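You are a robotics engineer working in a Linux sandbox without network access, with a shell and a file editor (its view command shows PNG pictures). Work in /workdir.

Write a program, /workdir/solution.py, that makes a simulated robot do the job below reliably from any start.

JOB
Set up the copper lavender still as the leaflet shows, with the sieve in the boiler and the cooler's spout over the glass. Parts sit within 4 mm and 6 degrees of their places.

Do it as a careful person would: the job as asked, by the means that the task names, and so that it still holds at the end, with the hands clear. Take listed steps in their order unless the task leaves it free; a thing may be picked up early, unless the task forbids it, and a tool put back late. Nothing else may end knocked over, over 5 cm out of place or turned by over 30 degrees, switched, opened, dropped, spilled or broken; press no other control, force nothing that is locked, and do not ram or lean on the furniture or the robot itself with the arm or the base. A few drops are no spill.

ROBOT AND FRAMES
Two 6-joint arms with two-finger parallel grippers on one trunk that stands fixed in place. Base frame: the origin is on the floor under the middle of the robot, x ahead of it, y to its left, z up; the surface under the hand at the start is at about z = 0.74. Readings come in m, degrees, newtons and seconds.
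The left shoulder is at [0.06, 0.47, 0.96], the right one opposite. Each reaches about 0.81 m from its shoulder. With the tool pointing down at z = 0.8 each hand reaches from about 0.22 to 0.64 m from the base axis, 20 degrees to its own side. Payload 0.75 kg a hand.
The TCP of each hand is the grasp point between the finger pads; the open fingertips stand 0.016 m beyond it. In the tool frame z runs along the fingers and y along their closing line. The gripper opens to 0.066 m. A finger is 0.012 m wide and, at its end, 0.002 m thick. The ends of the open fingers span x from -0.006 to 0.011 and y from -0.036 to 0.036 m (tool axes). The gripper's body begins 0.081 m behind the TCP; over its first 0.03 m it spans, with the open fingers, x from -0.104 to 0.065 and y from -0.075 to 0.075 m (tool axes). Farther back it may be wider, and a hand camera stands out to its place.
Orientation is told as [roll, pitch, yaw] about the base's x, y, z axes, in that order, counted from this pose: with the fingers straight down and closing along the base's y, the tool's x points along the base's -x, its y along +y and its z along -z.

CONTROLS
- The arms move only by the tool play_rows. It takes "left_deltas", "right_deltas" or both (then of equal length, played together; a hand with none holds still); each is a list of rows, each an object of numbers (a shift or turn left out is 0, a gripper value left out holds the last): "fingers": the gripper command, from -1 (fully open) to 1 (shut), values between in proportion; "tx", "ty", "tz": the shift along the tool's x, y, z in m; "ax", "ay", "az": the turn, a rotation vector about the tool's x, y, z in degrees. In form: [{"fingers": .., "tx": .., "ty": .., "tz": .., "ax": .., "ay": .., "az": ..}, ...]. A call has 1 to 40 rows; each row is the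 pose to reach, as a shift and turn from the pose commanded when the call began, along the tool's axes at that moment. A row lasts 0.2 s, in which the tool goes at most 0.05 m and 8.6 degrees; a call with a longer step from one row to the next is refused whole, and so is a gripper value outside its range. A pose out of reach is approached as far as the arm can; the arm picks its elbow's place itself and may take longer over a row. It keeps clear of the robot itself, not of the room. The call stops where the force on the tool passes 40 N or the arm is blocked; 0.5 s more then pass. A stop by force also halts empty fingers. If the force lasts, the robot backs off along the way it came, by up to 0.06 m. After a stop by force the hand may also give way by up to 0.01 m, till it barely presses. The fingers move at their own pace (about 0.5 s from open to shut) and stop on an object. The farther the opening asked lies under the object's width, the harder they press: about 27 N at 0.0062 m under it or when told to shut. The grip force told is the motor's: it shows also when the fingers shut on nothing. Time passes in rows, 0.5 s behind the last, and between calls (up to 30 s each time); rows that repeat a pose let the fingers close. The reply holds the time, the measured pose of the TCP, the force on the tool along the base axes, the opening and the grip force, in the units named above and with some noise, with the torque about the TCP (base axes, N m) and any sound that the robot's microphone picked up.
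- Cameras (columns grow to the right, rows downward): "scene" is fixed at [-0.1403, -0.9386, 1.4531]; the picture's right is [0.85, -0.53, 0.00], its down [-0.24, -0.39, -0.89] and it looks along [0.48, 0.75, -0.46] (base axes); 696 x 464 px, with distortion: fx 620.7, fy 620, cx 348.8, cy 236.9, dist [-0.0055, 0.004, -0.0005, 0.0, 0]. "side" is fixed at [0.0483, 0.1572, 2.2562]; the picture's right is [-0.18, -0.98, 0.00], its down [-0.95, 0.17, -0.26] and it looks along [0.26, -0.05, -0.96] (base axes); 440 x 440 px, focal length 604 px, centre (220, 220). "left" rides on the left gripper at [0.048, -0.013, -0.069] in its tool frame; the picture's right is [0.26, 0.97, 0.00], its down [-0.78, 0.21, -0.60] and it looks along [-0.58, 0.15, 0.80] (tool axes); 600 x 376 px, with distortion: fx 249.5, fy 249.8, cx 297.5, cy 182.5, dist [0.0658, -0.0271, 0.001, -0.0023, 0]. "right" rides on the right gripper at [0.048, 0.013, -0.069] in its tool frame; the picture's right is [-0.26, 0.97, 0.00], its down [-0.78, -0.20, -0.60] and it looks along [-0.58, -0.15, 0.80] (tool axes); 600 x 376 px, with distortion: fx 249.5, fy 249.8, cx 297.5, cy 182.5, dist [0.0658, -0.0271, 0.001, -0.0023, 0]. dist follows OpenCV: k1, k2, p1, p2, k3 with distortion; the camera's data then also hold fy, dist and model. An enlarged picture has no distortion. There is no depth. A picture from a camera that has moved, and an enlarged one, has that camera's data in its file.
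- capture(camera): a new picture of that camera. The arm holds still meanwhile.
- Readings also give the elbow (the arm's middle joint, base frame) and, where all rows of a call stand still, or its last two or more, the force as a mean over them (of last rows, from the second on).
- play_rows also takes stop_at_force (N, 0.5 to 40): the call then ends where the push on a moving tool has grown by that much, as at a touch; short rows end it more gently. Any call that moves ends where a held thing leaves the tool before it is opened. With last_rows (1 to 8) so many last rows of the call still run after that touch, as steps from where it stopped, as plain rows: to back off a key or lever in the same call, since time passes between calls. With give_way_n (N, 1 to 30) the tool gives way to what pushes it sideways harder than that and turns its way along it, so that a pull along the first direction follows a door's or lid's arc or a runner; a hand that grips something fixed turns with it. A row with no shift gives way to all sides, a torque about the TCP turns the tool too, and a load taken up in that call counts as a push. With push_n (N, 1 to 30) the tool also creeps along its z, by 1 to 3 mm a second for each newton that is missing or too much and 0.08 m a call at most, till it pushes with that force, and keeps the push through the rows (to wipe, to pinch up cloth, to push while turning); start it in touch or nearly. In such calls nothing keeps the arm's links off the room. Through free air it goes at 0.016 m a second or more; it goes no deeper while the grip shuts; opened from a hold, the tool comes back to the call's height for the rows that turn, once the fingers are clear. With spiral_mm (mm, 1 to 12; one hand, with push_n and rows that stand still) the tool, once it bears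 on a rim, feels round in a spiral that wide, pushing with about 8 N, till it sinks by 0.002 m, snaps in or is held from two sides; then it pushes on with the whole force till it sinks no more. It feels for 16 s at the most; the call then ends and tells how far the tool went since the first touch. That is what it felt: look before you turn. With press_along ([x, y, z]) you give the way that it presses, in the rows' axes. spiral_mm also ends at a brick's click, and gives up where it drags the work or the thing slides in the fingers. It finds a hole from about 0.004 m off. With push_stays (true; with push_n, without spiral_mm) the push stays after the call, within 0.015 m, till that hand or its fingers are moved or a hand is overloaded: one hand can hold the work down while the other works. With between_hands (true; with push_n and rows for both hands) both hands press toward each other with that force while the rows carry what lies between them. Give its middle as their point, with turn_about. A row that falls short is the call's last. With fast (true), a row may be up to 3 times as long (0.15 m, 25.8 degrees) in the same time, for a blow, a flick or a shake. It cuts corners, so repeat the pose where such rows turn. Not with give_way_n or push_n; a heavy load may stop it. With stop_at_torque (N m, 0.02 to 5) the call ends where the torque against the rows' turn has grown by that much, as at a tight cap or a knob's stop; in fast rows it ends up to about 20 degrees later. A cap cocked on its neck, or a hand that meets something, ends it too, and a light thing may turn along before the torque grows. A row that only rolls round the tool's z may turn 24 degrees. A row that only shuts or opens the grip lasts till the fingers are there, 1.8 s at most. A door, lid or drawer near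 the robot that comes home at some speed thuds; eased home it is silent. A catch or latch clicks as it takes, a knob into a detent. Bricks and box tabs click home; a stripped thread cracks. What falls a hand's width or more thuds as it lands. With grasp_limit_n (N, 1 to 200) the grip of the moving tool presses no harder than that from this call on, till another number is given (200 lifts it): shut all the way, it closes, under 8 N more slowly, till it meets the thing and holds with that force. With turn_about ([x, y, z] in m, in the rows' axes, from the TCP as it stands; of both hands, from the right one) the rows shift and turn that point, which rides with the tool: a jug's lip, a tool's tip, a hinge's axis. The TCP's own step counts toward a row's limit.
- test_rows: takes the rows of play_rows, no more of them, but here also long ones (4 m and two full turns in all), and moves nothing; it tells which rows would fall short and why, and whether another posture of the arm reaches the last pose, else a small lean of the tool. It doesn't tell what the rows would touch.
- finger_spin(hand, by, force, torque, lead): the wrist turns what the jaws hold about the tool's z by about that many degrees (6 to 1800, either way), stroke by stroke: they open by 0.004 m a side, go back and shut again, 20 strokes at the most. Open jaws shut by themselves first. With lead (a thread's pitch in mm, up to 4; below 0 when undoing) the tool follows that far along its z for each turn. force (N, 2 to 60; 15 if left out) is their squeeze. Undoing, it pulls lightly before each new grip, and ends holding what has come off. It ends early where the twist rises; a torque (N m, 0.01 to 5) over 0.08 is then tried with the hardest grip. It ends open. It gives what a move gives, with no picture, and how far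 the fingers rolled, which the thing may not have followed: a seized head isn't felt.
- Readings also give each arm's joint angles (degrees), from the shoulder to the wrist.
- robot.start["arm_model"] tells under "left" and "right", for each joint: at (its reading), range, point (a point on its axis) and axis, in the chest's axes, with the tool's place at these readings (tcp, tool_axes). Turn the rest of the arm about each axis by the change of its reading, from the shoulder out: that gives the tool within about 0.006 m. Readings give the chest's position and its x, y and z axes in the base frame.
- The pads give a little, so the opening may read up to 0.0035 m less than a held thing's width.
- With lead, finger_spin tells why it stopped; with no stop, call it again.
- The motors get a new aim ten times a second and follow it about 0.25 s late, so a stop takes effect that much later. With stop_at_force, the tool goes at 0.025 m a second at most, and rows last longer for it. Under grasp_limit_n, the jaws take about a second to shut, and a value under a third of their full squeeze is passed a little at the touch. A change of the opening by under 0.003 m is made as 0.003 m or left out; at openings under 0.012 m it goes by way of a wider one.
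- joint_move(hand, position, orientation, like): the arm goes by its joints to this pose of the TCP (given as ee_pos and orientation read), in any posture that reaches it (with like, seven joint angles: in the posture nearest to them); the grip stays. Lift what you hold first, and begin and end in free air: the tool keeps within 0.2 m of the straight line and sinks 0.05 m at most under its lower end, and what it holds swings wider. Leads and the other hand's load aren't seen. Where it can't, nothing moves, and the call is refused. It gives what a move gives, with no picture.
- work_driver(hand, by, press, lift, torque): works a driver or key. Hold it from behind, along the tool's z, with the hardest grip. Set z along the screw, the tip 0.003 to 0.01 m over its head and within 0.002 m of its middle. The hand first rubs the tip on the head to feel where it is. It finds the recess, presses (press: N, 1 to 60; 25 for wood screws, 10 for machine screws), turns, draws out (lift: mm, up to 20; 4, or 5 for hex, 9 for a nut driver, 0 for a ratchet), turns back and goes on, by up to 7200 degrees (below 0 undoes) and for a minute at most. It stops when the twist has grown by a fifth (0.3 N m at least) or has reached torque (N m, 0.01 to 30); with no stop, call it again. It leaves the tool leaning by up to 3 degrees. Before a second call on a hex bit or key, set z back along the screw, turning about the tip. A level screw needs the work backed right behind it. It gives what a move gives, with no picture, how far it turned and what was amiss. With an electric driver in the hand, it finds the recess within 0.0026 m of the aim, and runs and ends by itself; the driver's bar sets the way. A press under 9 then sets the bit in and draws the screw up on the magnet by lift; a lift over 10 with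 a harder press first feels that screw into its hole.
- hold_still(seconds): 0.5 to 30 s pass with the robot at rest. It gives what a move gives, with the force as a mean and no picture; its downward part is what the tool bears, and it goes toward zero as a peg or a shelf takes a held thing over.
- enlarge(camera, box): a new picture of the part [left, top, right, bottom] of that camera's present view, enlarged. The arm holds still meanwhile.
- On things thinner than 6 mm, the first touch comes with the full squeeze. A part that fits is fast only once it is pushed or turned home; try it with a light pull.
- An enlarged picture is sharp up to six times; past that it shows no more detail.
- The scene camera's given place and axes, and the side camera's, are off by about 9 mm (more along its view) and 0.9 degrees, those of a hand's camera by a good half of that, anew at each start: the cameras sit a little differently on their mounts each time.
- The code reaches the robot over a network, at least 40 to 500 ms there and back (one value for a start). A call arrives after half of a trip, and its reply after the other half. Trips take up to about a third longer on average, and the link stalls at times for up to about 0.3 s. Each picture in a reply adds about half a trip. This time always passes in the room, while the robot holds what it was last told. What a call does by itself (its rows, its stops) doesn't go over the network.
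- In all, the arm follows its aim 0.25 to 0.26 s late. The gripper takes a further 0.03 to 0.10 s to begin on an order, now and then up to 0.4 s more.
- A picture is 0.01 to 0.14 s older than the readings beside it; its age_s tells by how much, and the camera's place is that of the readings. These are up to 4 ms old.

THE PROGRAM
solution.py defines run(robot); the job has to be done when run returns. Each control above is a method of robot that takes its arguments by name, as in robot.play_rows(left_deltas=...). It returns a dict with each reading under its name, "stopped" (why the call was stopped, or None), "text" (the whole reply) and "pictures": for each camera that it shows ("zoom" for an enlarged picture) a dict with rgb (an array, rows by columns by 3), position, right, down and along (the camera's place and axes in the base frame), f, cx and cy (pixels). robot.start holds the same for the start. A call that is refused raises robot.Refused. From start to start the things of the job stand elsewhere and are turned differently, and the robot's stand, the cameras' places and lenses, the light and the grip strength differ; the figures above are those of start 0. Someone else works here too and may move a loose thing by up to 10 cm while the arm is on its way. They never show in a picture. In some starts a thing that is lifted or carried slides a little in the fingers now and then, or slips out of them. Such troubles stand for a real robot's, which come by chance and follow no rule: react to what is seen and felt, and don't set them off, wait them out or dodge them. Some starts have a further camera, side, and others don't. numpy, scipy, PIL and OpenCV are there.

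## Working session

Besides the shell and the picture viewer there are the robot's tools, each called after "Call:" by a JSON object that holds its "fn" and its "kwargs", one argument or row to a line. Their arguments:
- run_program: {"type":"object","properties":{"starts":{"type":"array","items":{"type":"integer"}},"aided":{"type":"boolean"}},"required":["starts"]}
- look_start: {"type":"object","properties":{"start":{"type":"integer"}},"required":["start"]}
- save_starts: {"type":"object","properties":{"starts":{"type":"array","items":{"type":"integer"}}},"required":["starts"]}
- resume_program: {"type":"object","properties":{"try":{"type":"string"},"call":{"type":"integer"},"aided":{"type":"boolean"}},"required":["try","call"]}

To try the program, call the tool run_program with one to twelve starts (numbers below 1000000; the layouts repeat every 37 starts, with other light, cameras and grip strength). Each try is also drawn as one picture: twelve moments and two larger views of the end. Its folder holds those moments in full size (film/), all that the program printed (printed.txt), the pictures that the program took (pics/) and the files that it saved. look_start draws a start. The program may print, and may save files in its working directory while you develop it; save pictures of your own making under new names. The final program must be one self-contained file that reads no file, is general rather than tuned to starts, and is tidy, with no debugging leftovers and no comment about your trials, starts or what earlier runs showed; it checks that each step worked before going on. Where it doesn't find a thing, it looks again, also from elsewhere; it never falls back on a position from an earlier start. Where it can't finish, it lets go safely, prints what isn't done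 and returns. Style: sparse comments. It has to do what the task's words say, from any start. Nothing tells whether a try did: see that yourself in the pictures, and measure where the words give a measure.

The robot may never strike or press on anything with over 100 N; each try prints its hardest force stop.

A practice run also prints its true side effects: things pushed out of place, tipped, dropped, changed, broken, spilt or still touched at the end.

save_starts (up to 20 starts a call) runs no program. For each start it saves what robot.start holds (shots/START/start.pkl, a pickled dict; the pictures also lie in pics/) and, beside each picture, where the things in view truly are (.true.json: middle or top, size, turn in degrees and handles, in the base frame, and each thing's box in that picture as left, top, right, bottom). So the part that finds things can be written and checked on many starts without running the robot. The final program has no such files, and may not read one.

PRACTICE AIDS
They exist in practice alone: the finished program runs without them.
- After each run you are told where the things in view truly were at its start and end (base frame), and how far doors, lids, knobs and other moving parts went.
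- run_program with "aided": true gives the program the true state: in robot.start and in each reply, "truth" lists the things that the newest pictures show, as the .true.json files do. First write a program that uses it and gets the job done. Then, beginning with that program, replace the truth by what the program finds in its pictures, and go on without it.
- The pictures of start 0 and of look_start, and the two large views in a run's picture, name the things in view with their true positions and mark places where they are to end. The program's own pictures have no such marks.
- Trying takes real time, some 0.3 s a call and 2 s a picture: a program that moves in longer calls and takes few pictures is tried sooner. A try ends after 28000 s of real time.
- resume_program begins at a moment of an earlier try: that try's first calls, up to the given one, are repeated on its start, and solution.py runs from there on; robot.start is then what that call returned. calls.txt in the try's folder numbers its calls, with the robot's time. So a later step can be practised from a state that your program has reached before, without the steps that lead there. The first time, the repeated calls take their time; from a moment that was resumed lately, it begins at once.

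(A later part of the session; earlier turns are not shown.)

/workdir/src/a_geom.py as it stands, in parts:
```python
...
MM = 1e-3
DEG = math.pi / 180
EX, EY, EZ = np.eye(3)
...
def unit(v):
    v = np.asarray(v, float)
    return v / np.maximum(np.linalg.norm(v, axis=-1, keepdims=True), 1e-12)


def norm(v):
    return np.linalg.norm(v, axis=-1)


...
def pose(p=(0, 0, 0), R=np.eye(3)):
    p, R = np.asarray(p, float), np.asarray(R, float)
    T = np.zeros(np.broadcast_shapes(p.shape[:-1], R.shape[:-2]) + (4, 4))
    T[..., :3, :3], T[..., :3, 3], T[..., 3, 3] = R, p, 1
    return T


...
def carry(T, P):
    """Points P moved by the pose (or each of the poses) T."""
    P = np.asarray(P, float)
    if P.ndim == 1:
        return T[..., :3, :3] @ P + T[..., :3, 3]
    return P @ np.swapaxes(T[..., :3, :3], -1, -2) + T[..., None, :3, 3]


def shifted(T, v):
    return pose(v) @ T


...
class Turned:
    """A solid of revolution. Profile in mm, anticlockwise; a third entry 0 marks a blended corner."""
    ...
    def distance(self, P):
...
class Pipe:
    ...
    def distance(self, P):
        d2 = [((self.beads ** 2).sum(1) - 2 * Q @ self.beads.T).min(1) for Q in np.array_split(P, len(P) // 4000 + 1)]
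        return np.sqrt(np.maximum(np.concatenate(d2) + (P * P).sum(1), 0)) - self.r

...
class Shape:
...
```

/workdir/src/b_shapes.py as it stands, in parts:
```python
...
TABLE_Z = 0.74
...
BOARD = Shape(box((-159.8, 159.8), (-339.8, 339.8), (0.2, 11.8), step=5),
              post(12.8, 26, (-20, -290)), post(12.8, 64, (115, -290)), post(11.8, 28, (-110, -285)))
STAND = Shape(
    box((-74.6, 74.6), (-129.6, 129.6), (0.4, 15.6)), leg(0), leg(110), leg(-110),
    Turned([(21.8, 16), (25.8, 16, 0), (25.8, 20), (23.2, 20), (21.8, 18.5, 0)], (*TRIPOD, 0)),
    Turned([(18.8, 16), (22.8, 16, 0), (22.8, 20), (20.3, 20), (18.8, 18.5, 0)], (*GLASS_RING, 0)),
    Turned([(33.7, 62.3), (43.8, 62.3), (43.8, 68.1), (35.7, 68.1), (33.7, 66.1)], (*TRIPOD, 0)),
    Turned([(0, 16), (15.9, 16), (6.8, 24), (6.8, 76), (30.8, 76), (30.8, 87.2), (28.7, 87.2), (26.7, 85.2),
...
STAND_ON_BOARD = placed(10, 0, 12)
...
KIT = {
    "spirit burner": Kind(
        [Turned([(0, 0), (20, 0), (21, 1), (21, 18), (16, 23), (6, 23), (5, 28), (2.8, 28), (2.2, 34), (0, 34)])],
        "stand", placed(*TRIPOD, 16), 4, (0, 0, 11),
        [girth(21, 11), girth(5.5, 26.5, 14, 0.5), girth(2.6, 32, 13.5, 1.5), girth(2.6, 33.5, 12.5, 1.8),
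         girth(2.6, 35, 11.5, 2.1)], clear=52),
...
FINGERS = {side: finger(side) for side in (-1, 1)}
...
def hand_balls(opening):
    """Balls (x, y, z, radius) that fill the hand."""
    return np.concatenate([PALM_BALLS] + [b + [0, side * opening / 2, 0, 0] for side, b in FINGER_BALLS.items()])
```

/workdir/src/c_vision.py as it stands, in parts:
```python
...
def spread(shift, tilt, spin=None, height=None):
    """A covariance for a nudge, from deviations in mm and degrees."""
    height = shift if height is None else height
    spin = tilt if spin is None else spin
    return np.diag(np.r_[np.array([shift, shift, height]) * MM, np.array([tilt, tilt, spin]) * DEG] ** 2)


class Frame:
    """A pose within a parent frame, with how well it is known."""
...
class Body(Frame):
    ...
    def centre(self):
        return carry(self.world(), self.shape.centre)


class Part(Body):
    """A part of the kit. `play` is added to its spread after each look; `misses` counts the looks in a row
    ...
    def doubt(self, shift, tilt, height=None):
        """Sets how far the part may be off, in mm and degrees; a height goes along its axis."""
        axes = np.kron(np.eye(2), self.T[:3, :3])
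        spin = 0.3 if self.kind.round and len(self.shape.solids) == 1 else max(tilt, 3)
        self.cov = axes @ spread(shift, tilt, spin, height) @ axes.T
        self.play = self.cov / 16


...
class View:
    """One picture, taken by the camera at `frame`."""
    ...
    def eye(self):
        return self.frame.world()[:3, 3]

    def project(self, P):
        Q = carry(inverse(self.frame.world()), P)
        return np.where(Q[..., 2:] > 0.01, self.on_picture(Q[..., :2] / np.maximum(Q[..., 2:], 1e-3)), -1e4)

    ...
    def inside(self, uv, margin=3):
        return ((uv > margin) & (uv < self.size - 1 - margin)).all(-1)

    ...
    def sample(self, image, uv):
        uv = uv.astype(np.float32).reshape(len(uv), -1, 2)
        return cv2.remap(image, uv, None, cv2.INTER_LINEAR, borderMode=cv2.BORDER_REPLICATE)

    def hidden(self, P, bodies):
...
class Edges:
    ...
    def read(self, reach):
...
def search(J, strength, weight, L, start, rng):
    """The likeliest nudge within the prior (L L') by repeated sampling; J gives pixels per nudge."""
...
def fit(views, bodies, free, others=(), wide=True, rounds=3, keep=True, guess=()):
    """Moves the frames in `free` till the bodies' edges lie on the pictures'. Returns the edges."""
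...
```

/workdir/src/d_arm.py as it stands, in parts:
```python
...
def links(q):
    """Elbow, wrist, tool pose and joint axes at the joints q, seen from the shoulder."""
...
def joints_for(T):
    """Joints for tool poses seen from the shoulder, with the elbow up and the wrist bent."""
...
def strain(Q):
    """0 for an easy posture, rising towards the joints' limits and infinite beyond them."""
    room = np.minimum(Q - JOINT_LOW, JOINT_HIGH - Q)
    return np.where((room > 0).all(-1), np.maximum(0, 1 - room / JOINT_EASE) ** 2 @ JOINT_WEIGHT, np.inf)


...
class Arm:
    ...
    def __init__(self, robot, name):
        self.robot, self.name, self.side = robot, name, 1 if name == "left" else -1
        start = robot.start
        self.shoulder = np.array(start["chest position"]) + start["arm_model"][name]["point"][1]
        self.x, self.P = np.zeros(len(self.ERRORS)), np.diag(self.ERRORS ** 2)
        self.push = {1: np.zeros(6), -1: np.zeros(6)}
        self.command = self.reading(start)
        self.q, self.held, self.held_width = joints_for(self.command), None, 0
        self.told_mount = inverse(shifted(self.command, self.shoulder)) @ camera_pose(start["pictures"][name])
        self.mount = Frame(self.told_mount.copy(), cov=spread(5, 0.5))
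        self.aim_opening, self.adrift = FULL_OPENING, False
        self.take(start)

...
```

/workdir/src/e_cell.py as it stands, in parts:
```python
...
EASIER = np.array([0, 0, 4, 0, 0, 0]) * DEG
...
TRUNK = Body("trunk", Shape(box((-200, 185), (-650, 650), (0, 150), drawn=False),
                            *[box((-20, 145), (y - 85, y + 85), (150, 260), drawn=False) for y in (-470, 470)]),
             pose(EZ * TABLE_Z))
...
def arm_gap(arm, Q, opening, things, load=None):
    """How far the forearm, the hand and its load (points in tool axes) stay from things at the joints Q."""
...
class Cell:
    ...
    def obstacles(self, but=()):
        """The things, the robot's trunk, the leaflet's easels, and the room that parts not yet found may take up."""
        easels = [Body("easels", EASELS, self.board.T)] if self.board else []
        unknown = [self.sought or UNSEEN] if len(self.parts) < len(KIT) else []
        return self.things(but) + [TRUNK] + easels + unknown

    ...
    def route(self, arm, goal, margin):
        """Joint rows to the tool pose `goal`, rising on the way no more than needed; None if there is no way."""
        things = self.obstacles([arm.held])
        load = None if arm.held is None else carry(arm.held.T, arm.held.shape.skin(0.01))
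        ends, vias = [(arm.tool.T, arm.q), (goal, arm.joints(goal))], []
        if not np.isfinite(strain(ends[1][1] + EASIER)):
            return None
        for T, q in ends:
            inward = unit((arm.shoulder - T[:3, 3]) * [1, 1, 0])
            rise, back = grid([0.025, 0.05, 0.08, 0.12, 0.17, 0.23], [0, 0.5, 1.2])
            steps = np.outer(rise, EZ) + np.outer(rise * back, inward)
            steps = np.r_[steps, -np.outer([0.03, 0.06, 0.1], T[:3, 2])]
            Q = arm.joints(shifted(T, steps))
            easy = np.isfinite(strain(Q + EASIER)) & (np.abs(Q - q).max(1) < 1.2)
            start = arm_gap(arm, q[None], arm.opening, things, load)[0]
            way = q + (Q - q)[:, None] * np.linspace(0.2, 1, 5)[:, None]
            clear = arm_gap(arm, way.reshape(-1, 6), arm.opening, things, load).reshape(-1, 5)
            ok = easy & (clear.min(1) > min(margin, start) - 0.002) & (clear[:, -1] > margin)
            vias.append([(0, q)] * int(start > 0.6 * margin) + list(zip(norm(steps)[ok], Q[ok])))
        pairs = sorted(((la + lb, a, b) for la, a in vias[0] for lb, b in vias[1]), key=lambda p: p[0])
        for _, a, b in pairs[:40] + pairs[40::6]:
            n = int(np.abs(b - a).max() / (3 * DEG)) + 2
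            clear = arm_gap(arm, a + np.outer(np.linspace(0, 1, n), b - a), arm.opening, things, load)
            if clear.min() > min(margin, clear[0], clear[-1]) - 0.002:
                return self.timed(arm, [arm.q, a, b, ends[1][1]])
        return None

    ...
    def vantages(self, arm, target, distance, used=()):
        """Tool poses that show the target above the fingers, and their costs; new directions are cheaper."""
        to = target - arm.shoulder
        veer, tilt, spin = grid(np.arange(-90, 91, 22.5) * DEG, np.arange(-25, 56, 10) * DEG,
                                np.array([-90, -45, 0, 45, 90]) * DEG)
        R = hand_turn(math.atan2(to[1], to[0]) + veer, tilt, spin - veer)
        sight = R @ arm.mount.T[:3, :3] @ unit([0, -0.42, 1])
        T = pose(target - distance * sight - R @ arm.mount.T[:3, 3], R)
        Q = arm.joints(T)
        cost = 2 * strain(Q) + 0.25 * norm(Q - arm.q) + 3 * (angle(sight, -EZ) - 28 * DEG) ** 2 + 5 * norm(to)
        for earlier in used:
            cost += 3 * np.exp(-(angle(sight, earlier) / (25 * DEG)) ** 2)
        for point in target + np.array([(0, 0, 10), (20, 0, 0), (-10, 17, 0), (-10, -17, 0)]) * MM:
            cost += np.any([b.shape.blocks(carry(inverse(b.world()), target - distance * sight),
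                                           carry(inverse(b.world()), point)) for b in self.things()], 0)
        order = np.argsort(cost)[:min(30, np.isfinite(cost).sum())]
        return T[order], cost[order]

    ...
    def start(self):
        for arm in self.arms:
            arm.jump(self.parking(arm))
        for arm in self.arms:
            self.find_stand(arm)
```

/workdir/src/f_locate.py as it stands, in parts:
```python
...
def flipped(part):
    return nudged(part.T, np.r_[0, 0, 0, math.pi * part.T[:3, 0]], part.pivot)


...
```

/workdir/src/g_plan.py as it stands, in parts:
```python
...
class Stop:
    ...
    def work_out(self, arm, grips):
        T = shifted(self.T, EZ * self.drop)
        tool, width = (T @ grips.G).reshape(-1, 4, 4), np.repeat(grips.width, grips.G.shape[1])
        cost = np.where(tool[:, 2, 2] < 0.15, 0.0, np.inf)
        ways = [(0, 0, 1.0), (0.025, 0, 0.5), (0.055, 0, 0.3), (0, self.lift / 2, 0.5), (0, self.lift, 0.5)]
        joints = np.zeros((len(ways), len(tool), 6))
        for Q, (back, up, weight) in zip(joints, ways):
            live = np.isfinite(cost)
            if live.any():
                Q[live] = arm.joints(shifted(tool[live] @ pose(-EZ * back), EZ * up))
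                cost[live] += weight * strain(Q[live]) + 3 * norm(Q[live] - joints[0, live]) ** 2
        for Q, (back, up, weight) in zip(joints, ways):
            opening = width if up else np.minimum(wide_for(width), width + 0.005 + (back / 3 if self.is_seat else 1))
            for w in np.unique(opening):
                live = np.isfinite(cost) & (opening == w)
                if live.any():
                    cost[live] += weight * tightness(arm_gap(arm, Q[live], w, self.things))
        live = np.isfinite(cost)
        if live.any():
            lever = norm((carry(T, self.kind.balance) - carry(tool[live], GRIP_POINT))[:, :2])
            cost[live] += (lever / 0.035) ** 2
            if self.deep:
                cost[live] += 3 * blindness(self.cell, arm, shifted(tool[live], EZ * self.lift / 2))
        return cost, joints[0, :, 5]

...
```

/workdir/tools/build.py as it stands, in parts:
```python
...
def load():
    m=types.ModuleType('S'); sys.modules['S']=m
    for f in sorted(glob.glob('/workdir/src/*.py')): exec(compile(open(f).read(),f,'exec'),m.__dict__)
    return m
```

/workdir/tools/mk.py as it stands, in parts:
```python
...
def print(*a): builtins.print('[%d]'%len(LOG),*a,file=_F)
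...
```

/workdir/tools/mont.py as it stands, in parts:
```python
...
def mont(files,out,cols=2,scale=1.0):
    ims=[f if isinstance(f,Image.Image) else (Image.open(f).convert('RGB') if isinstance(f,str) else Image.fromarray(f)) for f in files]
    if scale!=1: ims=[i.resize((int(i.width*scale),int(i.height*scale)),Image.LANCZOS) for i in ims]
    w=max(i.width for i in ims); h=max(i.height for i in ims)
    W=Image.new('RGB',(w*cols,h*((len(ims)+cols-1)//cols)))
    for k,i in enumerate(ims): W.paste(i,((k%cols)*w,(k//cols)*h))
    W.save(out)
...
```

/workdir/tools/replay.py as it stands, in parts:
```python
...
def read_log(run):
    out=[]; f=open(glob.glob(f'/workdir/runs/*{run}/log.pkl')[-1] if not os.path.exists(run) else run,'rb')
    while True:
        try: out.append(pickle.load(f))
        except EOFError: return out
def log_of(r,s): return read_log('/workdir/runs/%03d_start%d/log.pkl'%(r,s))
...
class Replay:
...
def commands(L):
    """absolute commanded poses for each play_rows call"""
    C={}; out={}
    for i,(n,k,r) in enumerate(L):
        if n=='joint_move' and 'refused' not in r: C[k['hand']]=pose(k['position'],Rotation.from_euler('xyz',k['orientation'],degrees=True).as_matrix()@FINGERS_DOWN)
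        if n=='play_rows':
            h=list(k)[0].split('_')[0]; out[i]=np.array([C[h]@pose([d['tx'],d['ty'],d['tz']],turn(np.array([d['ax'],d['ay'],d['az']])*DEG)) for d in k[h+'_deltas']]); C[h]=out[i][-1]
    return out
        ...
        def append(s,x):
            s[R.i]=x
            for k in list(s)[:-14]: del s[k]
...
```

Call:
{"fn": "run_program", "kwargs": {
  "starts": [2,7,27,15,36,4,28,9]
}}

```text
start 2: the program ran to its end; ended at 483 s after 226 calls; force stops 0; side effects: none; picture: runs/014_start2/film.png
truly, at the start (base frame, m): spirit burner middle [0.395, -0.065, 0.769], turned 28.0 degrees; boiler middle [0.624, 0.34, 0.779], turned -23.0 degrees; sieve middle [0.407, 0.037, 0.769], turned 93.0 degrees; column middle [0.405, 0.378, 0.768], turned 1.0 degrees; onion head middle [0.522, 0.403, 0.764], turned -71.0 degrees; cooler middle [0.647, -0.21, 0.788], turned -90.0 degrees; cooling coil middle [0.545, -0.21, 0.799], turned -90.0 degrees; swan neck middle [0.598, -0.31, 0.802], turned -180.0 degrees; thermometer middle [0.337, -0.159, 0.753], turned 83.0 degrees; collecting glass middle [0.462, -0.255, 0.776], turned 102.0 degrees; still stand middle [0.56, -0.02, 0.795], turned -90.0 degrees; lavender still board middle [0.55, -0.02, 0.772], turned -90.0 degrees
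truly, at the end (base frame, m): spirit burner middle [0.395, -0.065, 0.769], turned 28.0 degrees; boiler middle [0.624, 0.34, 0.779], turned -23.0 degrees; sieve middle [0.407, 0.037, 0.769], turned 93.0 degrees; column middle [0.405, 0.378, 0.768], turned 1.0 degrees; onion head middle [0.522, 0.403, 0.764], turned -71.0 degrees; cooler middle [0.647, -0.21, 0.788], turned -90.0 degrees; cooling coil middle [0.545, -0.21, 0.799], turned -90.0 degrees; swan neck middle [0.598, -0.31, 0.802], turned -180.0 degrees; thermometer middle [0.337, -0.159, 0.753], turned 83.0 degrees; collecting glass middle [0.462, -0.255, 0.776], turned 102.0 degrees; lavender still leaflet middle [0.845, 0.292, 0.873], turned -90.0 degrees; long wall middle [0.475, 0.49, 0.467], turned 0.0 degrees; long wall middle [0.475, 0.415, 0.467], turned 0.0 degrees
truly, parts that move: brown carton back top flap turns from 90 (shut) to 0 (open) degrees: 0 at the start, 0 to 0 on the way, 0 at the end; brown carton front top flap turns from 90 (shut) to 0 (open) degrees: 0 at the start, 0 to 0 on the way, 0 at the end; brown carton left top flap turns from 90 (shut) to 0 (open) degrees: 0 at the start, 0 to 0 on the way, 0 at the end

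start 7: the program ran to its end; ended at 181 s after 99 calls; force stops 0; side effects: none; picture: runs/014_start7/film.png
truly, at the start (base frame, m): spirit burner middle [0.442, 0.011, 0.769], turned 1.0 degrees; boiler middle [0.656, 0.305, 0.784], turned -60.0 degrees; sieve middle [0.401, 0.222, 0.769], turned 150.0 degrees; column middle [0.59, 0.163, 0.775], turned -90.0 degrees; onion head middle [0.542, 0.268, 0.782], turned -4.0 degrees; cooler middle [0.547, -0.423, 0.768], turned 174.0 degrees; cooling coil middle [0.569, -0.252, 0.799], turned -167.0 degrees; swan neck middle [0.597, -0.31, 0.802], turned 180.0 degrees; thermometer middle [0.422, -0.348, 0.765], turned -75.0 degrees; collecting glass middle [0.33, -0.144, 0.757], turned 93.0 degrees; still stand middle [0.56, -0.02, 0.795], turned -90.0 degrees; lavender still board middle [0.55, -0.02, 0.772], turned -90.0 degrees
truly, at the end (base frame, m): spirit burner middle [0.442, 0.011, 0.769], turned 1.0 degrees; boiler middle [0.656, 0.305, 0.784], turned -60.0 degrees; sieve middle [0.401, 0.222, 0.769], turned 150.0 degrees; column middle [0.59, 0.163, 0.775], turned -90.0 degrees; onion head middle [0.542, 0.268, 0.782], turned -4.0 degrees; cooler middle [0.547, -0.423, 0.768], turned 174.0 degrees; cooling coil middle [0.569, -0.252, 0.799], turned -167.0 degrees; swan neck middle [0.597, -0.31, 0.802], turned 180.0 degrees; thermometer middle [0.422, -0.348, 0.765], turned -75.0 degrees; collecting glass middle [0.33, -0.144, 0.757], turned 93.0 degrees; lavender still board middle [0.55, -0.02, 0.772], turned -90.0 degrees; still stand middle [0.56, -0.02, 0.795], turned -90.0 degrees
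truly, parts that move: brown carton left top flap turns from 90 (shut) to 0 (open) degrees: 0 at the start, 0 to 0 on the way, 0 at the end
elf.play(links(Q - SOFTNESS * weight_on(Q) + lead)[2])
    ~~~~~~~~~^^^^^^^^^^^^^^^^^^^^^^^^^^^^^^^^^^^^^^^^^^^^^^
  File "solution.py", line 1076, in play
    raise Trouble(f"the {self.name} arm stopped: {reply['stopped'] or 'out of reach'}")
<run_path>.Trouble: the right arm stopped: out of reach

start 27: the program ran to its end; ended at 462 s after 246 calls; force stops 0; side effects: none; picture: runs/014_start27/film.png
truly, at the start (base frame, m): spirit burner middle [0.411, 0.068, 0.769], turned -60.0 degrees; boiler middle [0.645, 0.205, 0.784], turned -90.0 degrees; sieve middle [0.429, -0.091, 0.769], turned 20.0 degrees; column middle [0.542, 0.175, 0.775], turned -77.0 degrees; onion head middle [0.525, 0.345, 0.764], turned 16.0 degrees; cooler middle [0.534, -0.257, 0.788], turned -96.0 degrees; cooling coil middle [0.526, -0.466, 0.761], turned 178.0 degrees; swan neck middle [0.597, -0.36, 0.802], turned 180.0 degrees; thermometer middle [0.366, -0.173, 0.755], turned -94.0 degrees; collecting glass middle [0.438, -0.297, 0.776], turned 8.0 degrees; still stand middle [0.56, -0.07, 0.795], turned -90.0 degrees; lavender still board middle [0.55, -0.07, 0.772], turned -90.0 degrees
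truly, at the end (base frame, m): spirit burner middle [0.411, 0.068, 0.769], turned -60.0 degrees; boiler middle [0.645, 0.205, 0.784], turned -90.0 degrees; sieve middle [0.429, -0.091, 0.769], turned 20.0 degrees; column middle [0.542, 0.175, 0.775], turned -77.0 degrees; onion head middle [0.525, 0.345, 0.764], turned 16.0 degrees; cooler middle [0.534, -0.257, 0.788], turned -96.0 degrees; cooling coil middle [0.526, -0.466, 0.761], turned 178.0 degrees; swan neck middle [0.597, -0.36, 0.802], turned 180.0 degrees; thermometer middle [0.366, -0.173, 0.755], turned -94.0 degrees; collecting glass middle [0.438, -0.297, 0.776], turned 8.0 degrees; lavender still board middle [0.55, -0.07, 0.772], turned -90.0 degrees; still stand middle [0.56, -0.07, 0.795], turned -90.0 degrees

start 15: the program ran to its end; ended at 451 s after 194 calls; force stops 0; side effects: none; picture: runs/014_start15/film.png
truly, at the start (base frame, m): spirit burner middle [0.367, 0.153, 0.757], turned -154.0 degrees; boiler middle [0.666, 0.127, 0.784], turned -93.0 degrees; sieve middle [0.439, -0.026, 0.769], turned -51.0 degrees; column middle [0.548, 0.119, 0.775], turned 55.0 degrees; onion head middle [0.467, 0.217, 0.782], turned 148.0 degrees; cooler middle [0.603, -0.332, 0.788], turned 2.0 degrees; cooling coil middle [0.693, -0.193, 0.799], turned 0.0 degrees; swan neck middle [0.597, -0.41, 0.802], turned 180.0 degrees; thermometer middle [0.331, -0.339, 0.753], turned -10.0 degrees; collecting glass middle [0.472, -0.345, 0.776], turned -169.0 degrees; still stand middle [0.56, -0.12, 0.795], turned -90.0 degrees; lavender still board middle [0.55, -0.12, 0.772], turned -90.0 degrees
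truly, at the end (base frame, m): spirit burner middle [0.367, 0.153, 0.757], turned -154.0 degrees; boiler middle [0.666, 0.127, 0.784], turned -93.0 degrees; sieve middle [0.439, -0.026, 0.769], turned -51.0 degrees; column middle [0.548, 0.119, 0.775], turned 55.0 degrees; onion head middle [0.467, 0.217, 0.782], turned 148.0 degrees; cooler middle [0.603, -0.332, 0.788], turned 2.0 degrees; cooling coil middle [0.693, -0.193, 0.799], turned 0.0 degrees; swan neck middle [0.597, -0.41, 0.802], turned 180.0 degrees; thermometer middle [0.331, -0.339, 0.753], turned -10.0 degrees; collecting glass middle [0.472, -0.345, 0.776], turned -169.0 degrees; lavender still board middle [0.55, -0.12, 0.772], turned -90.0 degrees; still stand middle [0.56, -0.12, 0.795], turned -90.0 degrees
truly, parts that move: brown carton back top flap turns from 90 (shut) to 0 (open) degrees: 0 at the start, 0 to 0 on the way, 0 at the end; brown carton front top flap turns from 90 (shut) to 0 (open) degrees: 0 at the start, 0 to 0 on the way, 0 at the end; brown carton left top flap turns from 90 (shut) to 0 (open) degrees: 0 at the start, 0 to 0 on the way, 0 at the end
elf.play(links(Q - SOFTNESS * weight_on(Q) + lead)[2])
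    ~~~~~~~~~^^^^^^^^^^^^^^^^^^^^^^^^^^^^^^^^^^^^^^^^^^^^^^
  File "solution.py", line 1076, in play
    raise Trouble(f"the {self.name} arm stopped: {reply['stopped'] or 'out of reach'}")
<run_path>.Trouble: the right arm stopped: out of reach

start 36: the program ran to its end; ended at 141 s after 88 calls; force stops 0; side effects: none; picture: runs/014_start36/film.png
truly, at the start (base frame, m): spirit burner middle [0.365, -0.141, 0.757], turned 76.0 degrees; boiler middle [0.645, 0.055, 0.784], turned -90.0 degrees; sieve middle [0.363, 0.084, 0.757], turned -175.0 degrees; column middle [0.59, -0.037, 0.775], turned -90.0 degrees; onion head middle [0.451, 0.118, 0.782], turned 79.0 degrees; cooler middle [0.667, -0.436, 0.788], turned 157.0 degrees; cooling coil middle [0.682, -0.21, 0.799], turned -38.0 degrees; swan neck middle [0.598, -0.51, 0.802], turned -180.0 degrees; thermometer middle [0.442, -0.3, 0.765], turned 151.0 degrees; collecting glass middle [0.329, -0.489, 0.757], turned -91.0 degrees; still stand middle [0.56, -0.22, 0.795], turned -90.0 degrees; lavender still board middle [0.55, -0.22, 0.772], turned -90.0 degrees
truly, at the end (base frame, m): spirit burner middle [0.365, -0.141, 0.757], turned 76.0 degrees; boiler middle [0.645, 0.055, 0.784], turned -90.0 degrees; sieve middle [0.363, 0.084, 0.757], turned -175.0 degrees; column middle [0.59, -0.037, 0.775], turned -90.0 degrees; onion head middle [0.451, 0.118, 0.782], turned 79.0 degrees; cooler middle [0.667, -0.436, 0.788], turned 157.0 degrees; cooling coil middle [0.682, -0.21, 0.799], turned -38.0 degrees; swan neck middle [0.598, -0.51, 0.802], turned -180.0 degrees; thermometer middle [0.442, -0.3, 0.765], turned 151.0 degrees; collecting glass middle [0.329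, -0.489, 0.757], turned -91.0 degrees; lavender still board middle [0.55, -0.22, 0.772], turned -90.0 degrees; still stand middle [0.56, -0.22, 0.795], turned -90.0 degrees

start 4: the program ran to its end; ended at 148 s after 82 calls; force stops 0; side effects: none; picture: runs/014_start4/film.png
truly, at the start (base frame, m): spirit burner middle [0.516, 0.182, 0.769], turned 22.0 degrees; boiler middle [0.652, 0.335, 0.78], turned 156.0 degrees; sieve middle [0.452, 0.3, 0.769], turned 88.0 degrees; column middle [0.671, 0.168, 0.775], turned 155.0 degrees; onion head middle [0.53, 0.255, 0.782], turned -90.0 degrees; cooler middle [0.631, -0.22, 0.788], turned 124.0 degrees; cooling coil middle [0.525, -0.234, 0.799], turned 40.0 degrees; swan neck middle [0.597, -0.31, 0.802], turned 180.0 degrees; thermometer middle [0.451, -0.101, 0.765], turned 131.0 degrees; collecting glass middle [0.347, -0.252, 0.758], turned 92.0 degrees
truly, at the end (base frame, m): spirit burner middle [0.516, 0.182, 0.769], turned 22.0 degrees; boiler middle [0.652, 0.335, 0.78], turned 156.0 degrees; sieve middle [0.452, 0.3, 0.769], turned 88.0 degrees; column middle [0.671, 0.168, 0.775], turned 155.0 degrees; onion head middle [0.53, 0.255, 0.782], turned -90.0 degrees; cooler middle [0.631, -0.22, 0.788], turned 124.0 degrees; cooling coil middle [0.525, -0.234, 0.799], turned 40.0 degrees; swan neck middle [0.597, -0.31, 0.802], turned 180.0 degrees; thermometer middle [0.451, -0.101, 0.765], turned 131.0 degrees; collecting glass middle [0.347, -0.252, 0.758], turned 92.0 degrees; lavender still board middle [0.55, -0.02, 0.772], turned -90.0 degrees; still stand middle [0.56, -0.02, 0.795], turned -90.0 degrees
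elf.play(links(Q - SOFTNESS * weight_on(Q) + lead)[2])
    ~~~~~~~~~^^^^^^^^^^^^^^^^^^^^^^^^^^^^^^^^^^^^^^^^^^^^^^
  File "solution.py", line 1076, in play
    raise Trouble(f"the {self.name} arm stopped: {reply['stopped'] or 'out of reach'}")
<run_path>.Trouble: the right arm stopped: out of reach

start 28: the program ran to its end; ended at 181 s after 97 calls; force stops 0; side effects: none; picture: runs/014_start28/film.png
truly, at the start (base frame, m): spirit burner middle [0.378, 0.052, 0.765], turned -45.0 degrees; boiler middle [0.666, 0.229, 0.784], turned 86.0 degrees; sieve middle [0.353, 0.262, 0.757], turned 111.0 degrees; column middle [0.566, 0.16, 0.775], turned 19.0 degrees; onion head middle [0.53, 0.255, 0.782], turned -90.0 degrees; cooler middle [0.661, -0.238, 0.788], turned -157.0 degrees; cooling coil middle [0.528, -0.206, 0.799], turned -19.0 degrees; swan neck middle [0.598, -0.31, 0.802], turned -180.0 degrees; thermometer middle [0.472, -0.291, 0.765], turned 20.0 degrees; collecting glass middle [0.331, -0.019, 0.757], turned 88.0 degrees; still stand middle [0.56, -0.02, 0.795], turned -90.0 degrees; lavender still board middle [0.55, -0.02, 0.772], turned -90.0 degrees
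truly, at the end (base frame, m): spirit burner middle [0.378, 0.052, 0.765], turned -45.0 degrees; boiler middle [0.666, 0.229, 0.784], turned 86.0 degrees; sieve middle [0.353, 0.262, 0.757], turned 111.0 degrees; column middle [0.566, 0.16, 0.775], turned 19.0 degrees; onion head middle [0.53, 0.255, 0.782], turned -90.0 degrees; cooler middle [0.661, -0.238, 0.788], turned -157.0 degrees; cooling coil middle [0.528, -0.206, 0.799], turned -19.0 degrees; swan neck middle [0.598, -0.31, 0.802], turned -180.0 degrees; thermometer middle [0.472, -0.291, 0.765], turned 20.0 degrees; collecting glass middle [0.331, -0.019, 0.757], turned 88.0 degrees; lavender still board middle [0.55, -0.02, 0.772], turned -90.0 degrees; still stand middle [0.56, -0.02, 0.795], turned -90.0 degrees
self.play(links(Q - SOFTNESS * weight_on(Q) + lead)[2])
    ~~~~~~~~~^^^^^^^^^^^^^^^^^^^^^^^^^^^^^^^^^^^^^^^^^^^^^^
  File "solution.py", line 1076, in play
    raise Trouble(f"the {self.name} arm stopped: {reply['stopped'] or 'out of reach'}")
<run_path>.Trouble: the left arm stopped: out of reach

start 9: the program ran to its end; ended at 151 s after 71 calls; force stops 0; side effects: none; picture: runs/014_start9/film.png
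truly, at the start (base frame, m): spirit burner middle [0.415, 0.01, 0.769], turned 80.0 degrees; boiler middle [0.658, 0.355, 0.784], turned 1.0 degrees; sieve middle [0.423, 0.199, 0.769], turned 133.0 degrees; column middle [0.624, 0.264, 0.775], turned -88.0 degrees; onion head middle [0.531, 0.409, 0.782], turned 59.0 degrees; cooler middle [0.631, -0.11, 0.788], turned 20.0 degrees; cooling coil middle [0.425, -0.25, 0.799], turned 60.0 degrees; swan neck middle [0.597, -0.21, 0.802], turned 180.0 degrees; thermometer middle [0.448, -0.148, 0.765], turned -166.0 degrees; collecting glass middle [0.336, 0.076, 0.757], turned 91.0 degrees; still stand middle [0.56, 0.08, 0.795], turned -90.0 degrees; lavender still board middle [0.55, 0.08, 0.772], turned -90.0 degrees
truly, at the end (base frame, m): spirit burner middle [0.415, 0.01, 0.769], turned 80.0 degrees; boiler middle [0.658, 0.355, 0.784], turned 1.0 degrees; sieve middle [0.423, 0.199, 0.769], turned 133.0 degrees; column middle [0.624, 0.264, 0.775], turned -88.0 degrees; onion head middle [0.531, 0.409, 0.782], turned 59.0 degrees; cooler middle [0.631, -0.11, 0.788], turned 20.0 degrees; cooling coil middle [0.425, -0.25, 0.799], turned 60.0 degrees; swan neck middle [0.597, -0.21, 0.802], turned 180.0 degrees; thermometer middle [0.448, -0.148, 0.765], turned -166.0 degrees; collecting glass middle [0.336, 0.076, 0.757], turned 91.0 degrees; lavender still board middle [0.55, 0.08, 0.772], turned -90.0 degrees; still stand middle [0.56, 0.08, 0.795], turned -90.0 degrees
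self.play(links(Q - SOFTNESS * weight_on(Q) + lead)[2])
    ~~~~~~~~~^^^^^^^^^^^^^^^^^^^^^^^^^^^^^^^^^^^^^^^^^^^^^^
  File "solution.py", line 1076, in play
    raise Trouble(f"the {self.name} arm stopped: {reply['stopped'] or 'out of reach'}")
<run_path>.Trouble: the left arm stopped: out of reach
```

```bash
cd /workdir/tools; export OMP_NUM_THREADS=1 OPENBLAS_NUM_THREADS=1; cat > reach.py <<'E'
from replay import *
import re
for f in sorted(glob.glob('/workdir/runs/%03d_*/log.pkl'%int(sys.argv[1]))):
    L=read_log(f); C=None
    for i,(m,k,x) in enumerate(L):
        for l in x.get('text','').split('\n'):
            if 'out of reach' in l:
                h=l.split()[0]; st=L[0][2]; sh=np.array(st['chest position'])+st['arm_model'][h]['point'][1]; C=C or commands(L)
                r=int(re.search(r'\(row (\d+)',l).group(1))-1
                print(f[14:27],i,l.replace('hand out of reach, approached as far as the arm can',''),len(C[i]))
                for j in (r-1,r,len(C[i])-1):
                    q=joints_for(shifted(C[i][j],-sh)); e,w,T,_=links(q); b=hand_balls(.066); P=carry(T,b[:,:3])+sh
                    d=TRUNK.shape.distance(P-EZ*TABLE_Z,0.3)-b[:,3]
                    print('   ',(q/DEG).round(),C[i][j][:3,3].round(3),'elbow',(e+sh).round(2),'wrist',(w+sh).round(2),'gap %.3f'%d.min(),d.argmin(),P[d.argmin()].round(2))
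E
python reach.py 14; python - <<'E'
import pickle
s=pickle.load(open('/workdir/shots/0/start.pkl','rb')); print(s['arm_model']['right']['range'])
E
```

```text
014_start15/l 194 right : row 31 (row 31: the arm would meet the robot's body; short by 0.009 m and 0.0 degrees) 35
    [ 77.  15. 129. -49.  77.  38.] [ 0.256 -0.274  0.882] elbow [ 0.09 -0.34  1.23] wrist [ 0.13 -0.17  0.99] gap -0.031 6 [ 0.16 -0.21  0.88]
    [ 77.  20. 130. -50.  74.  43.] [ 0.255 -0.277  0.852] elbow [ 0.1  -0.32  1.22] wrist [ 0.13 -0.17  0.96] gap -0.051 13 [ 0.15 -0.23  0.85]
    [ 77.  21. 130. -50.  72.  44.] [ 0.255 -0.277  0.843] elbow [ 0.1  -0.31  1.22] wrist [ 0.13 -0.17  0.95] gap -0.051 13 [ 0.15 -0.23  0.85]
014_start28/l 97 left : row 37 (row 37: the arm would meet the robot's body; short by 0.022 m and 0.0 degrees) 40
    [-90.  41.  80.  57.  77.  -7.] [ 0.224 -0.011  0.88 ] elbow [0.06 0.23 1.15] wrist [ 0.06 -0.03  0.99] gap -0.036 136 [ 0.14 -0.02  0.85]
    [-90.  43.  83.  57.  75. -11.] [ 0.223 -0.003  0.848] elbow [0.06 0.22 1.14] wrist [ 0.06 -0.02  0.96] gap -0.060 0 [ 0.11 -0.    0.85]
    [-90.  44.  84.  57.  74. -12.] [ 0.223 -0.     0.837] elbow [0.06 0.22 1.14] wrist [ 0.06 -0.02  0.95] gap -0.071 0 [0.11 0.   0.84]
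014_start4/lo 82 right : row 33 (row 33: the arm would meet the robot's body; short by 0.011 m and 0.0 degrees) 36
    [ 78.  36.  96. -40.  87.  55.] [ 0.258 -0.149  0.849] elbow [ 0.11 -0.25  1.17] wrist [ 0.15 -0.03  0.97] gap -0.027 13 [ 0.17 -0.07  0.85]
    [ 78.  37.  96. -40.  86.  56.] [ 0.257 -0.151  0.838] elbow [ 0.11 -0.25  1.16] wrist [ 0.15 -0.03  0.96] gap -0.033 20 [ 0.17 -0.13  0.87]
    [ 78.  36.  96. -40.  86.  56.] [ 0.259 -0.148  0.843] elbow [ 0.11 -0.25  1.17] wrist [ 0.15 -0.03  0.96] gap -0.030 20 [ 0.17 -0.13  0.88]
014_start7/lo 99 right : row 3 (row 3: the arm would meet the robot's body; short by 0.008 m and 0.0 degrees) 8
    [ 91.   9. 137. -76.  58.  53.] [ 0.217 -0.167  0.886] elbow [ 0.06 -0.36  1.25] wrist [ 0.05 -0.2   1.  ] gap -0.032 245 [ 0.15 -0.2   0.86]
    [ 91.  13. 138. -79.  56.  59.] [ 0.216 -0.172  0.863] elbow [ 0.06 -0.34  1.24] wrist [ 0.05 -0.2   0.98] gap -0.049 248 [ 0.14 -0.16  0.84]
    [ 91.  15. 139. -81.  55.  63.] [ 0.214 -0.173  0.847] elbow [ 0.06 -0.33  1.23] wrist [ 0.05 -0.2   0.96] gap -0.063 13 [ 0.11 -0.2   0.84]
014_start9/lo 71 left : row 39 (row 39: the arm would meet the robot's body; short by 0.013 m and 0.0 degrees) 40
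    [-90.  33.  94.  55.  80. -15.] [0.22  0.054 0.888] elbow [0.06 0.26 1.18] wrist [0.06 0.02 1.  ] gap -0.032 128 [0.15 0.04 0.86]
    [-90.  36.  95.  56.  77. -19.] [0.219 0.058 0.856] elbow [0.06 0.25 1.17] wrist [0.06 0.02 0.97] gap -0.054 0 [0.11 0.05 0.85]
    [-90.  37.  96.  56.  76. -20.] [0.219 0.061 0.845] elbow [0.06 0.24 1.16] wrist [0.06 0.02 0.96] gap -0.066 0 [0.11 0.05 0.84]
[[-175.0, 175.0], [-104.0, 70.0], [0.0, 0.0], [2.0, 178.0], [-175.0, 175.0], [-105.0, 126.0], [-175.0, 175.0]]
```

```bash
cd /workdir; cat > tools/sub.py <<'E'
def sub(f,a,b,n=1):
    s=open('/workdir/src/'+f).read(); assert s.count(a)>=1,(f,a); assert n==0 or s.count(a)==1,('many',f,a)
    open('/workdir/src/'+f,'w').write(s.replace(a,b))
E
cd tools; export OMP_NUM_THREADS=1 OPENBLAS_NUM_THREADS=1; python - <<'E'
from sub import sub
sub('e_cell.py','''        if not np.isfinite(strain(ends[1][1] + EASIER)):
            return None''','''        if not np.isfinite(strain(ends[1][1] + EASIER)) or arm_gap(arm, ends[1][1][None], arm.opening, things, load) < 0:
            return None''')
sub('e_cell.py','''        for earlier in used:''','''        live = np.isfinite(cost)
        cost[live] += np.where(arm_gap(arm, Q[live], arm.opening, self.obstacles()) > 0.025, 0, np.inf)
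        for earlier in used:''')
E
cat > g2.py <<'E'
from replay import *
def looks(r,s,name):
    L=log_of(r,s); X=L[-1][2]; out=[]
    for o in X['V']:
        if o['name']!=name or o['n']<2: continue
        tool=Frame(o['tool'].copy(),cov=spread(1,.3)); vs=[]
        for j,key in((0,o['arm']),(1,'zoom')):
            v=View(L[o['i']+j][2]['pictures'][key],Frame(o['mount'],tool)); v.screens=[Body("finger", FINGERS[k], pose(EY * k * o['opening'] / 2), tool) for k in (-1, 1)]; vs.append(v)
        out.append(vs); last=o
    if not out: return [],None,None
    others=[Body('board',BOARD,X['board']),Body('stand',STAND,X['board']@STAND_ON_BOARD)]+[Body(n,KIT[n].shape,T) for n,T in last['parts'].items() if n!=name]
    return out,Part(name,last['parts'][name]),others
def crop(v,c,r=0.04,size=260):
    uv=v.project(c); h=r*v.f[0]/norm(c-v.eye())
    return cv2.warpAffine(v.rgb,np.array([[2*h/size,0,uv[0]-h],[0,2*h/size,uv[1]-h]]),(size,size),flags=cv2.INTER_CUBIC|cv2.WARP_INVERSE_MAP)
if __name__=='__main__':
    ims=[]
    for s in (2,36,7,4,28,9,27):
        V,p,o=looks(14,s,'collecting glass'); print(s,len(V),p and p.T[:3,2].round(2))
        if s!=27: ims+=[crop(z,p.centre(),.036,250) for w,z in V][:6 if s==2 else 8]
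    mont(ims,'../view/a.png',6,1)
E
python g2.py
```

```text
2 8 [-0.01  0.01 -1.  ]
36 8 [1.   0.04 0.01]
7 6 [-1.    0.02 -0.02]
4 6 [1.   0.02 0.01]
28 7 [-1.   -0.   -0.01]
9 7 [1.   0.01 0.01]
27 8 [ 0. -0.  1.]
```

View /workdir/view/a.png

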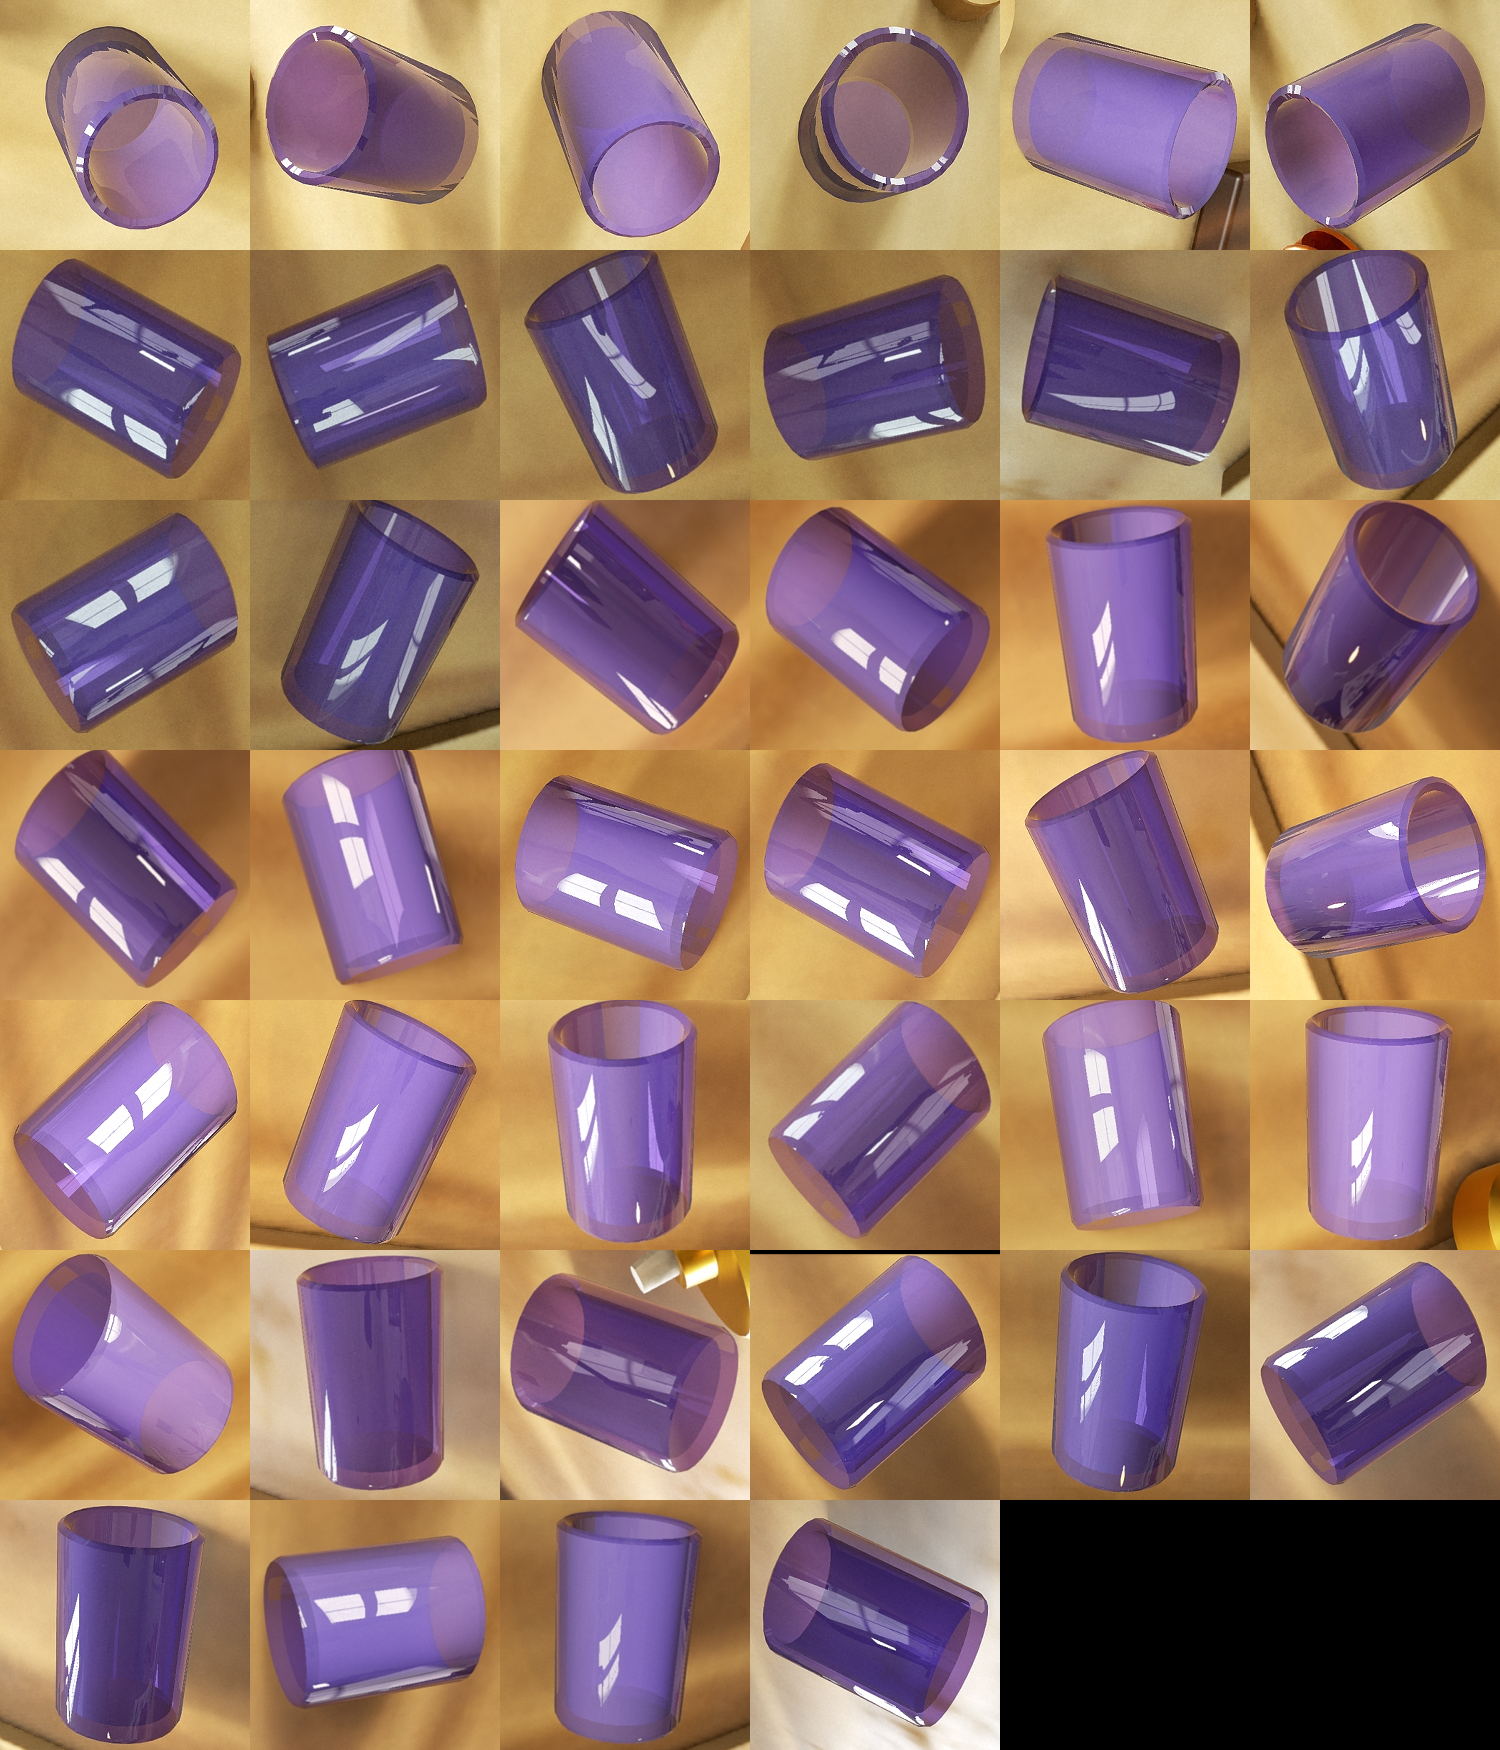

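```bash
cd /workdir/tools; export OMP_NUM_THREADS=1 OPENBLAS_NUM_THREADS=1; cat > g3.py <<'E'
from g2 import *
def refit(V,p,others,rounds=3):
    cams=[v[0].frame.parent for v in V]; p.doubt(2,3)
    for c in cams: c.cov=spread(1,.3)
    return fit(sum(V,[]),[p]+others,[p]+cams,wide=False,rounds=rounds,keep=False)
def ridge(v):
    xx,xy,yy=np.moveaxis(v.tensor,2,0); return xx,xy,yy
def heat(V,p,others,rs,zs,opaque=True,side=None):
    tot=np.zeros((len(zs),len(rs))); cnt=tot.copy(); phi=np.arange(0,360,6)*DEG
    Z,R,F=np.meshgrid(zs*MM,rs*MM,phi,indexing='ij'); P0=np.stack([R*np.cos(F),R*np.sin(F),Z],-1).reshape(-1,3); D0=np.stack([-np.sin(F),np.cos(F),0*F],-1).reshape(-1,3)
    d=p.shape.distance(P0); near=np.abs(d)<(2.5*MM if opaque else 1); P0,D0,d=P0[near],D0[near],d[near]
    for w,v in V:
        P=carry(p.T,P0); D=D0@p.T[:3,:3].T; uv=v.project(P); t=unit(v.project(P+1e-4*D)-uv); n=t[:,::-1]*[1,-1]
        ok=v.inside(uv)&(norm(np.cross(D,unit(P-v.eye())))>0.3)
        if opaque:
            G=np.stack([p.shape.distance(P0+e*.6*MM)-p.shape.distance(P0-e*.6*MM) for e in np.eye(3)],1); S_=carry(p.T,P0+unit(G)*(np.maximum(-d,0)[:,None]+.6*MM))
            ok&=~v.hidden(S_+1.5*MM*unit(v.eye()-P),[p]+others)
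        else: ok&=~v.hidden(P,others)
        at=uv[:,None]+np.array([-1.5,0,1.5])[:,None]*n[:,None]; J=np.concatenate([v.sample(v.tensor,a) for a in np.array_split(at,len(at)//30000+1)])
        nx,ny=n[:,:1],n[:,1:]; ac=np.maximum(J[...,0]*nx*nx+2*J[...,1]*nx*ny+J[...,2]*ny*ny,0); g=np.sqrt(ac); b=g[:,1]
        s=(ac[:,1]/(J[:,1,0]+J[:,1,2]+1))**6*b*b/(b*b+30)*(b>g[:,0])*(b>g[:,2])
        A=np.zeros(near.shape); A[near]=s*ok; tot+=A.reshape(Z.shape).sum(2); A[near]=ok; cnt+=A.reshape(Z.shape).sum(2)
    return tot,cnt
def draw(tot,cnt,rs,zs,shape,ppm=12,label=''):
    m=tot/(cnt+15); im=cv2.applyColorMap(np.clip(m/0.8*255,0,255).astype(np.uint8)[::-1],cv2.COLORMAP_TURBO)[...,::-1]
    k=ppm*(rs[1]-rs[0]); im=np.ascontiguousarray(cv2.resize(im,None,fx=k,fy=k,interpolation=cv2.INTER_LINEAR))
    px=lambda r,z:(int((r-rs[0])*ppm+k/2),int((zs[-1]-z)*ppm+k/2))
    a=shape.solids[0].a/MM
    for u,w in zip(a,np.roll(a,-1,0)): cv2.line(im,px(*u),px(*w),(255,255,255),1)
    cv2.putText(im,label,(2,14),0,.5,(255,255,255),1)
    from scipy.ndimage import maximum_filter
    pk=np.argwhere((m==maximum_filter(m,5))&(m>0.25)); print(label,' '.join('(%.1f,%.1f)%d'%(rs[j],zs[i],100*m[i,j]) for i,j in sorted(pk.tolist(),key=lambda x:-m[x[0],x[1]])[:22]))
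    return im
def row(ims):
    h=max(i.shape[0] for i in ims); cv2.imwrite('../view/a.png',np.concatenate([np.pad(i,((0,h-i.shape[0]),(0,6),(0,0))) for i in ims],1)[...,::-1])
if __name__=='__main__':
    ims=[]; rs,zs=np.arange(12,20.1,.25),np.arange(-2,50.1,.25)
    for s in (2,27,15,36,7,4,28,9):
        V,p,o=looks(14,s,'collecting glass')
        if not V: continue
        p.shape=Shape(Turned([(0,0),(16.8,0),(18,1.2),(18,46.8),(16.8,48),(0,48)]))
        if s in(2,15) and p.T[2,2]<0: p.T=flipped(p)
        refit(V,p,o); ims.append(draw(*heat(V,p,o,rs,zs,False),rs,zs,p.shape,14,'%d %s'%(s,p.T[:3,2].round())))
    row(ims)
E
time python g3.py
```

```text
2 [ 0. -0.  1.] (16.5,48.0)55 (18.0,47.0)47 (15.0,47.0)35 (15.0,3.0)35 (18.0,0.8)32 (17.0,-1.0)29
27 [0. 0. 1.] (18.0,46.8)57 (16.5,48.0)49 (18.0,1.0)38 (15.0,46.8)36 (17.8,0.2)34
15 [ 0. -0.  1.] (16.5,48.0)48 (18.0,47.0)45 (15.0,47.0)34 (18.0,1.0)30 (15.0,3.0)27 (17.0,-1.0)25
36 [1. 0. 0.] (16.5,0.0)34 (18.0,0.2)26
7 [-1.  0. -0.] (16.5,48.0)30 (17.0,0.0)28
4 [1. 0. 0.] (16.8,0.0)29 (16.8,48.2)26
28 [-1. -0. -0.] (17.0,0.0)34
9 [1. 0. 0.] (17.0,48.2)37 (17.2,0.0)29
real	0m34.821s
user	0m33.580s
sys	0m1.175s
```

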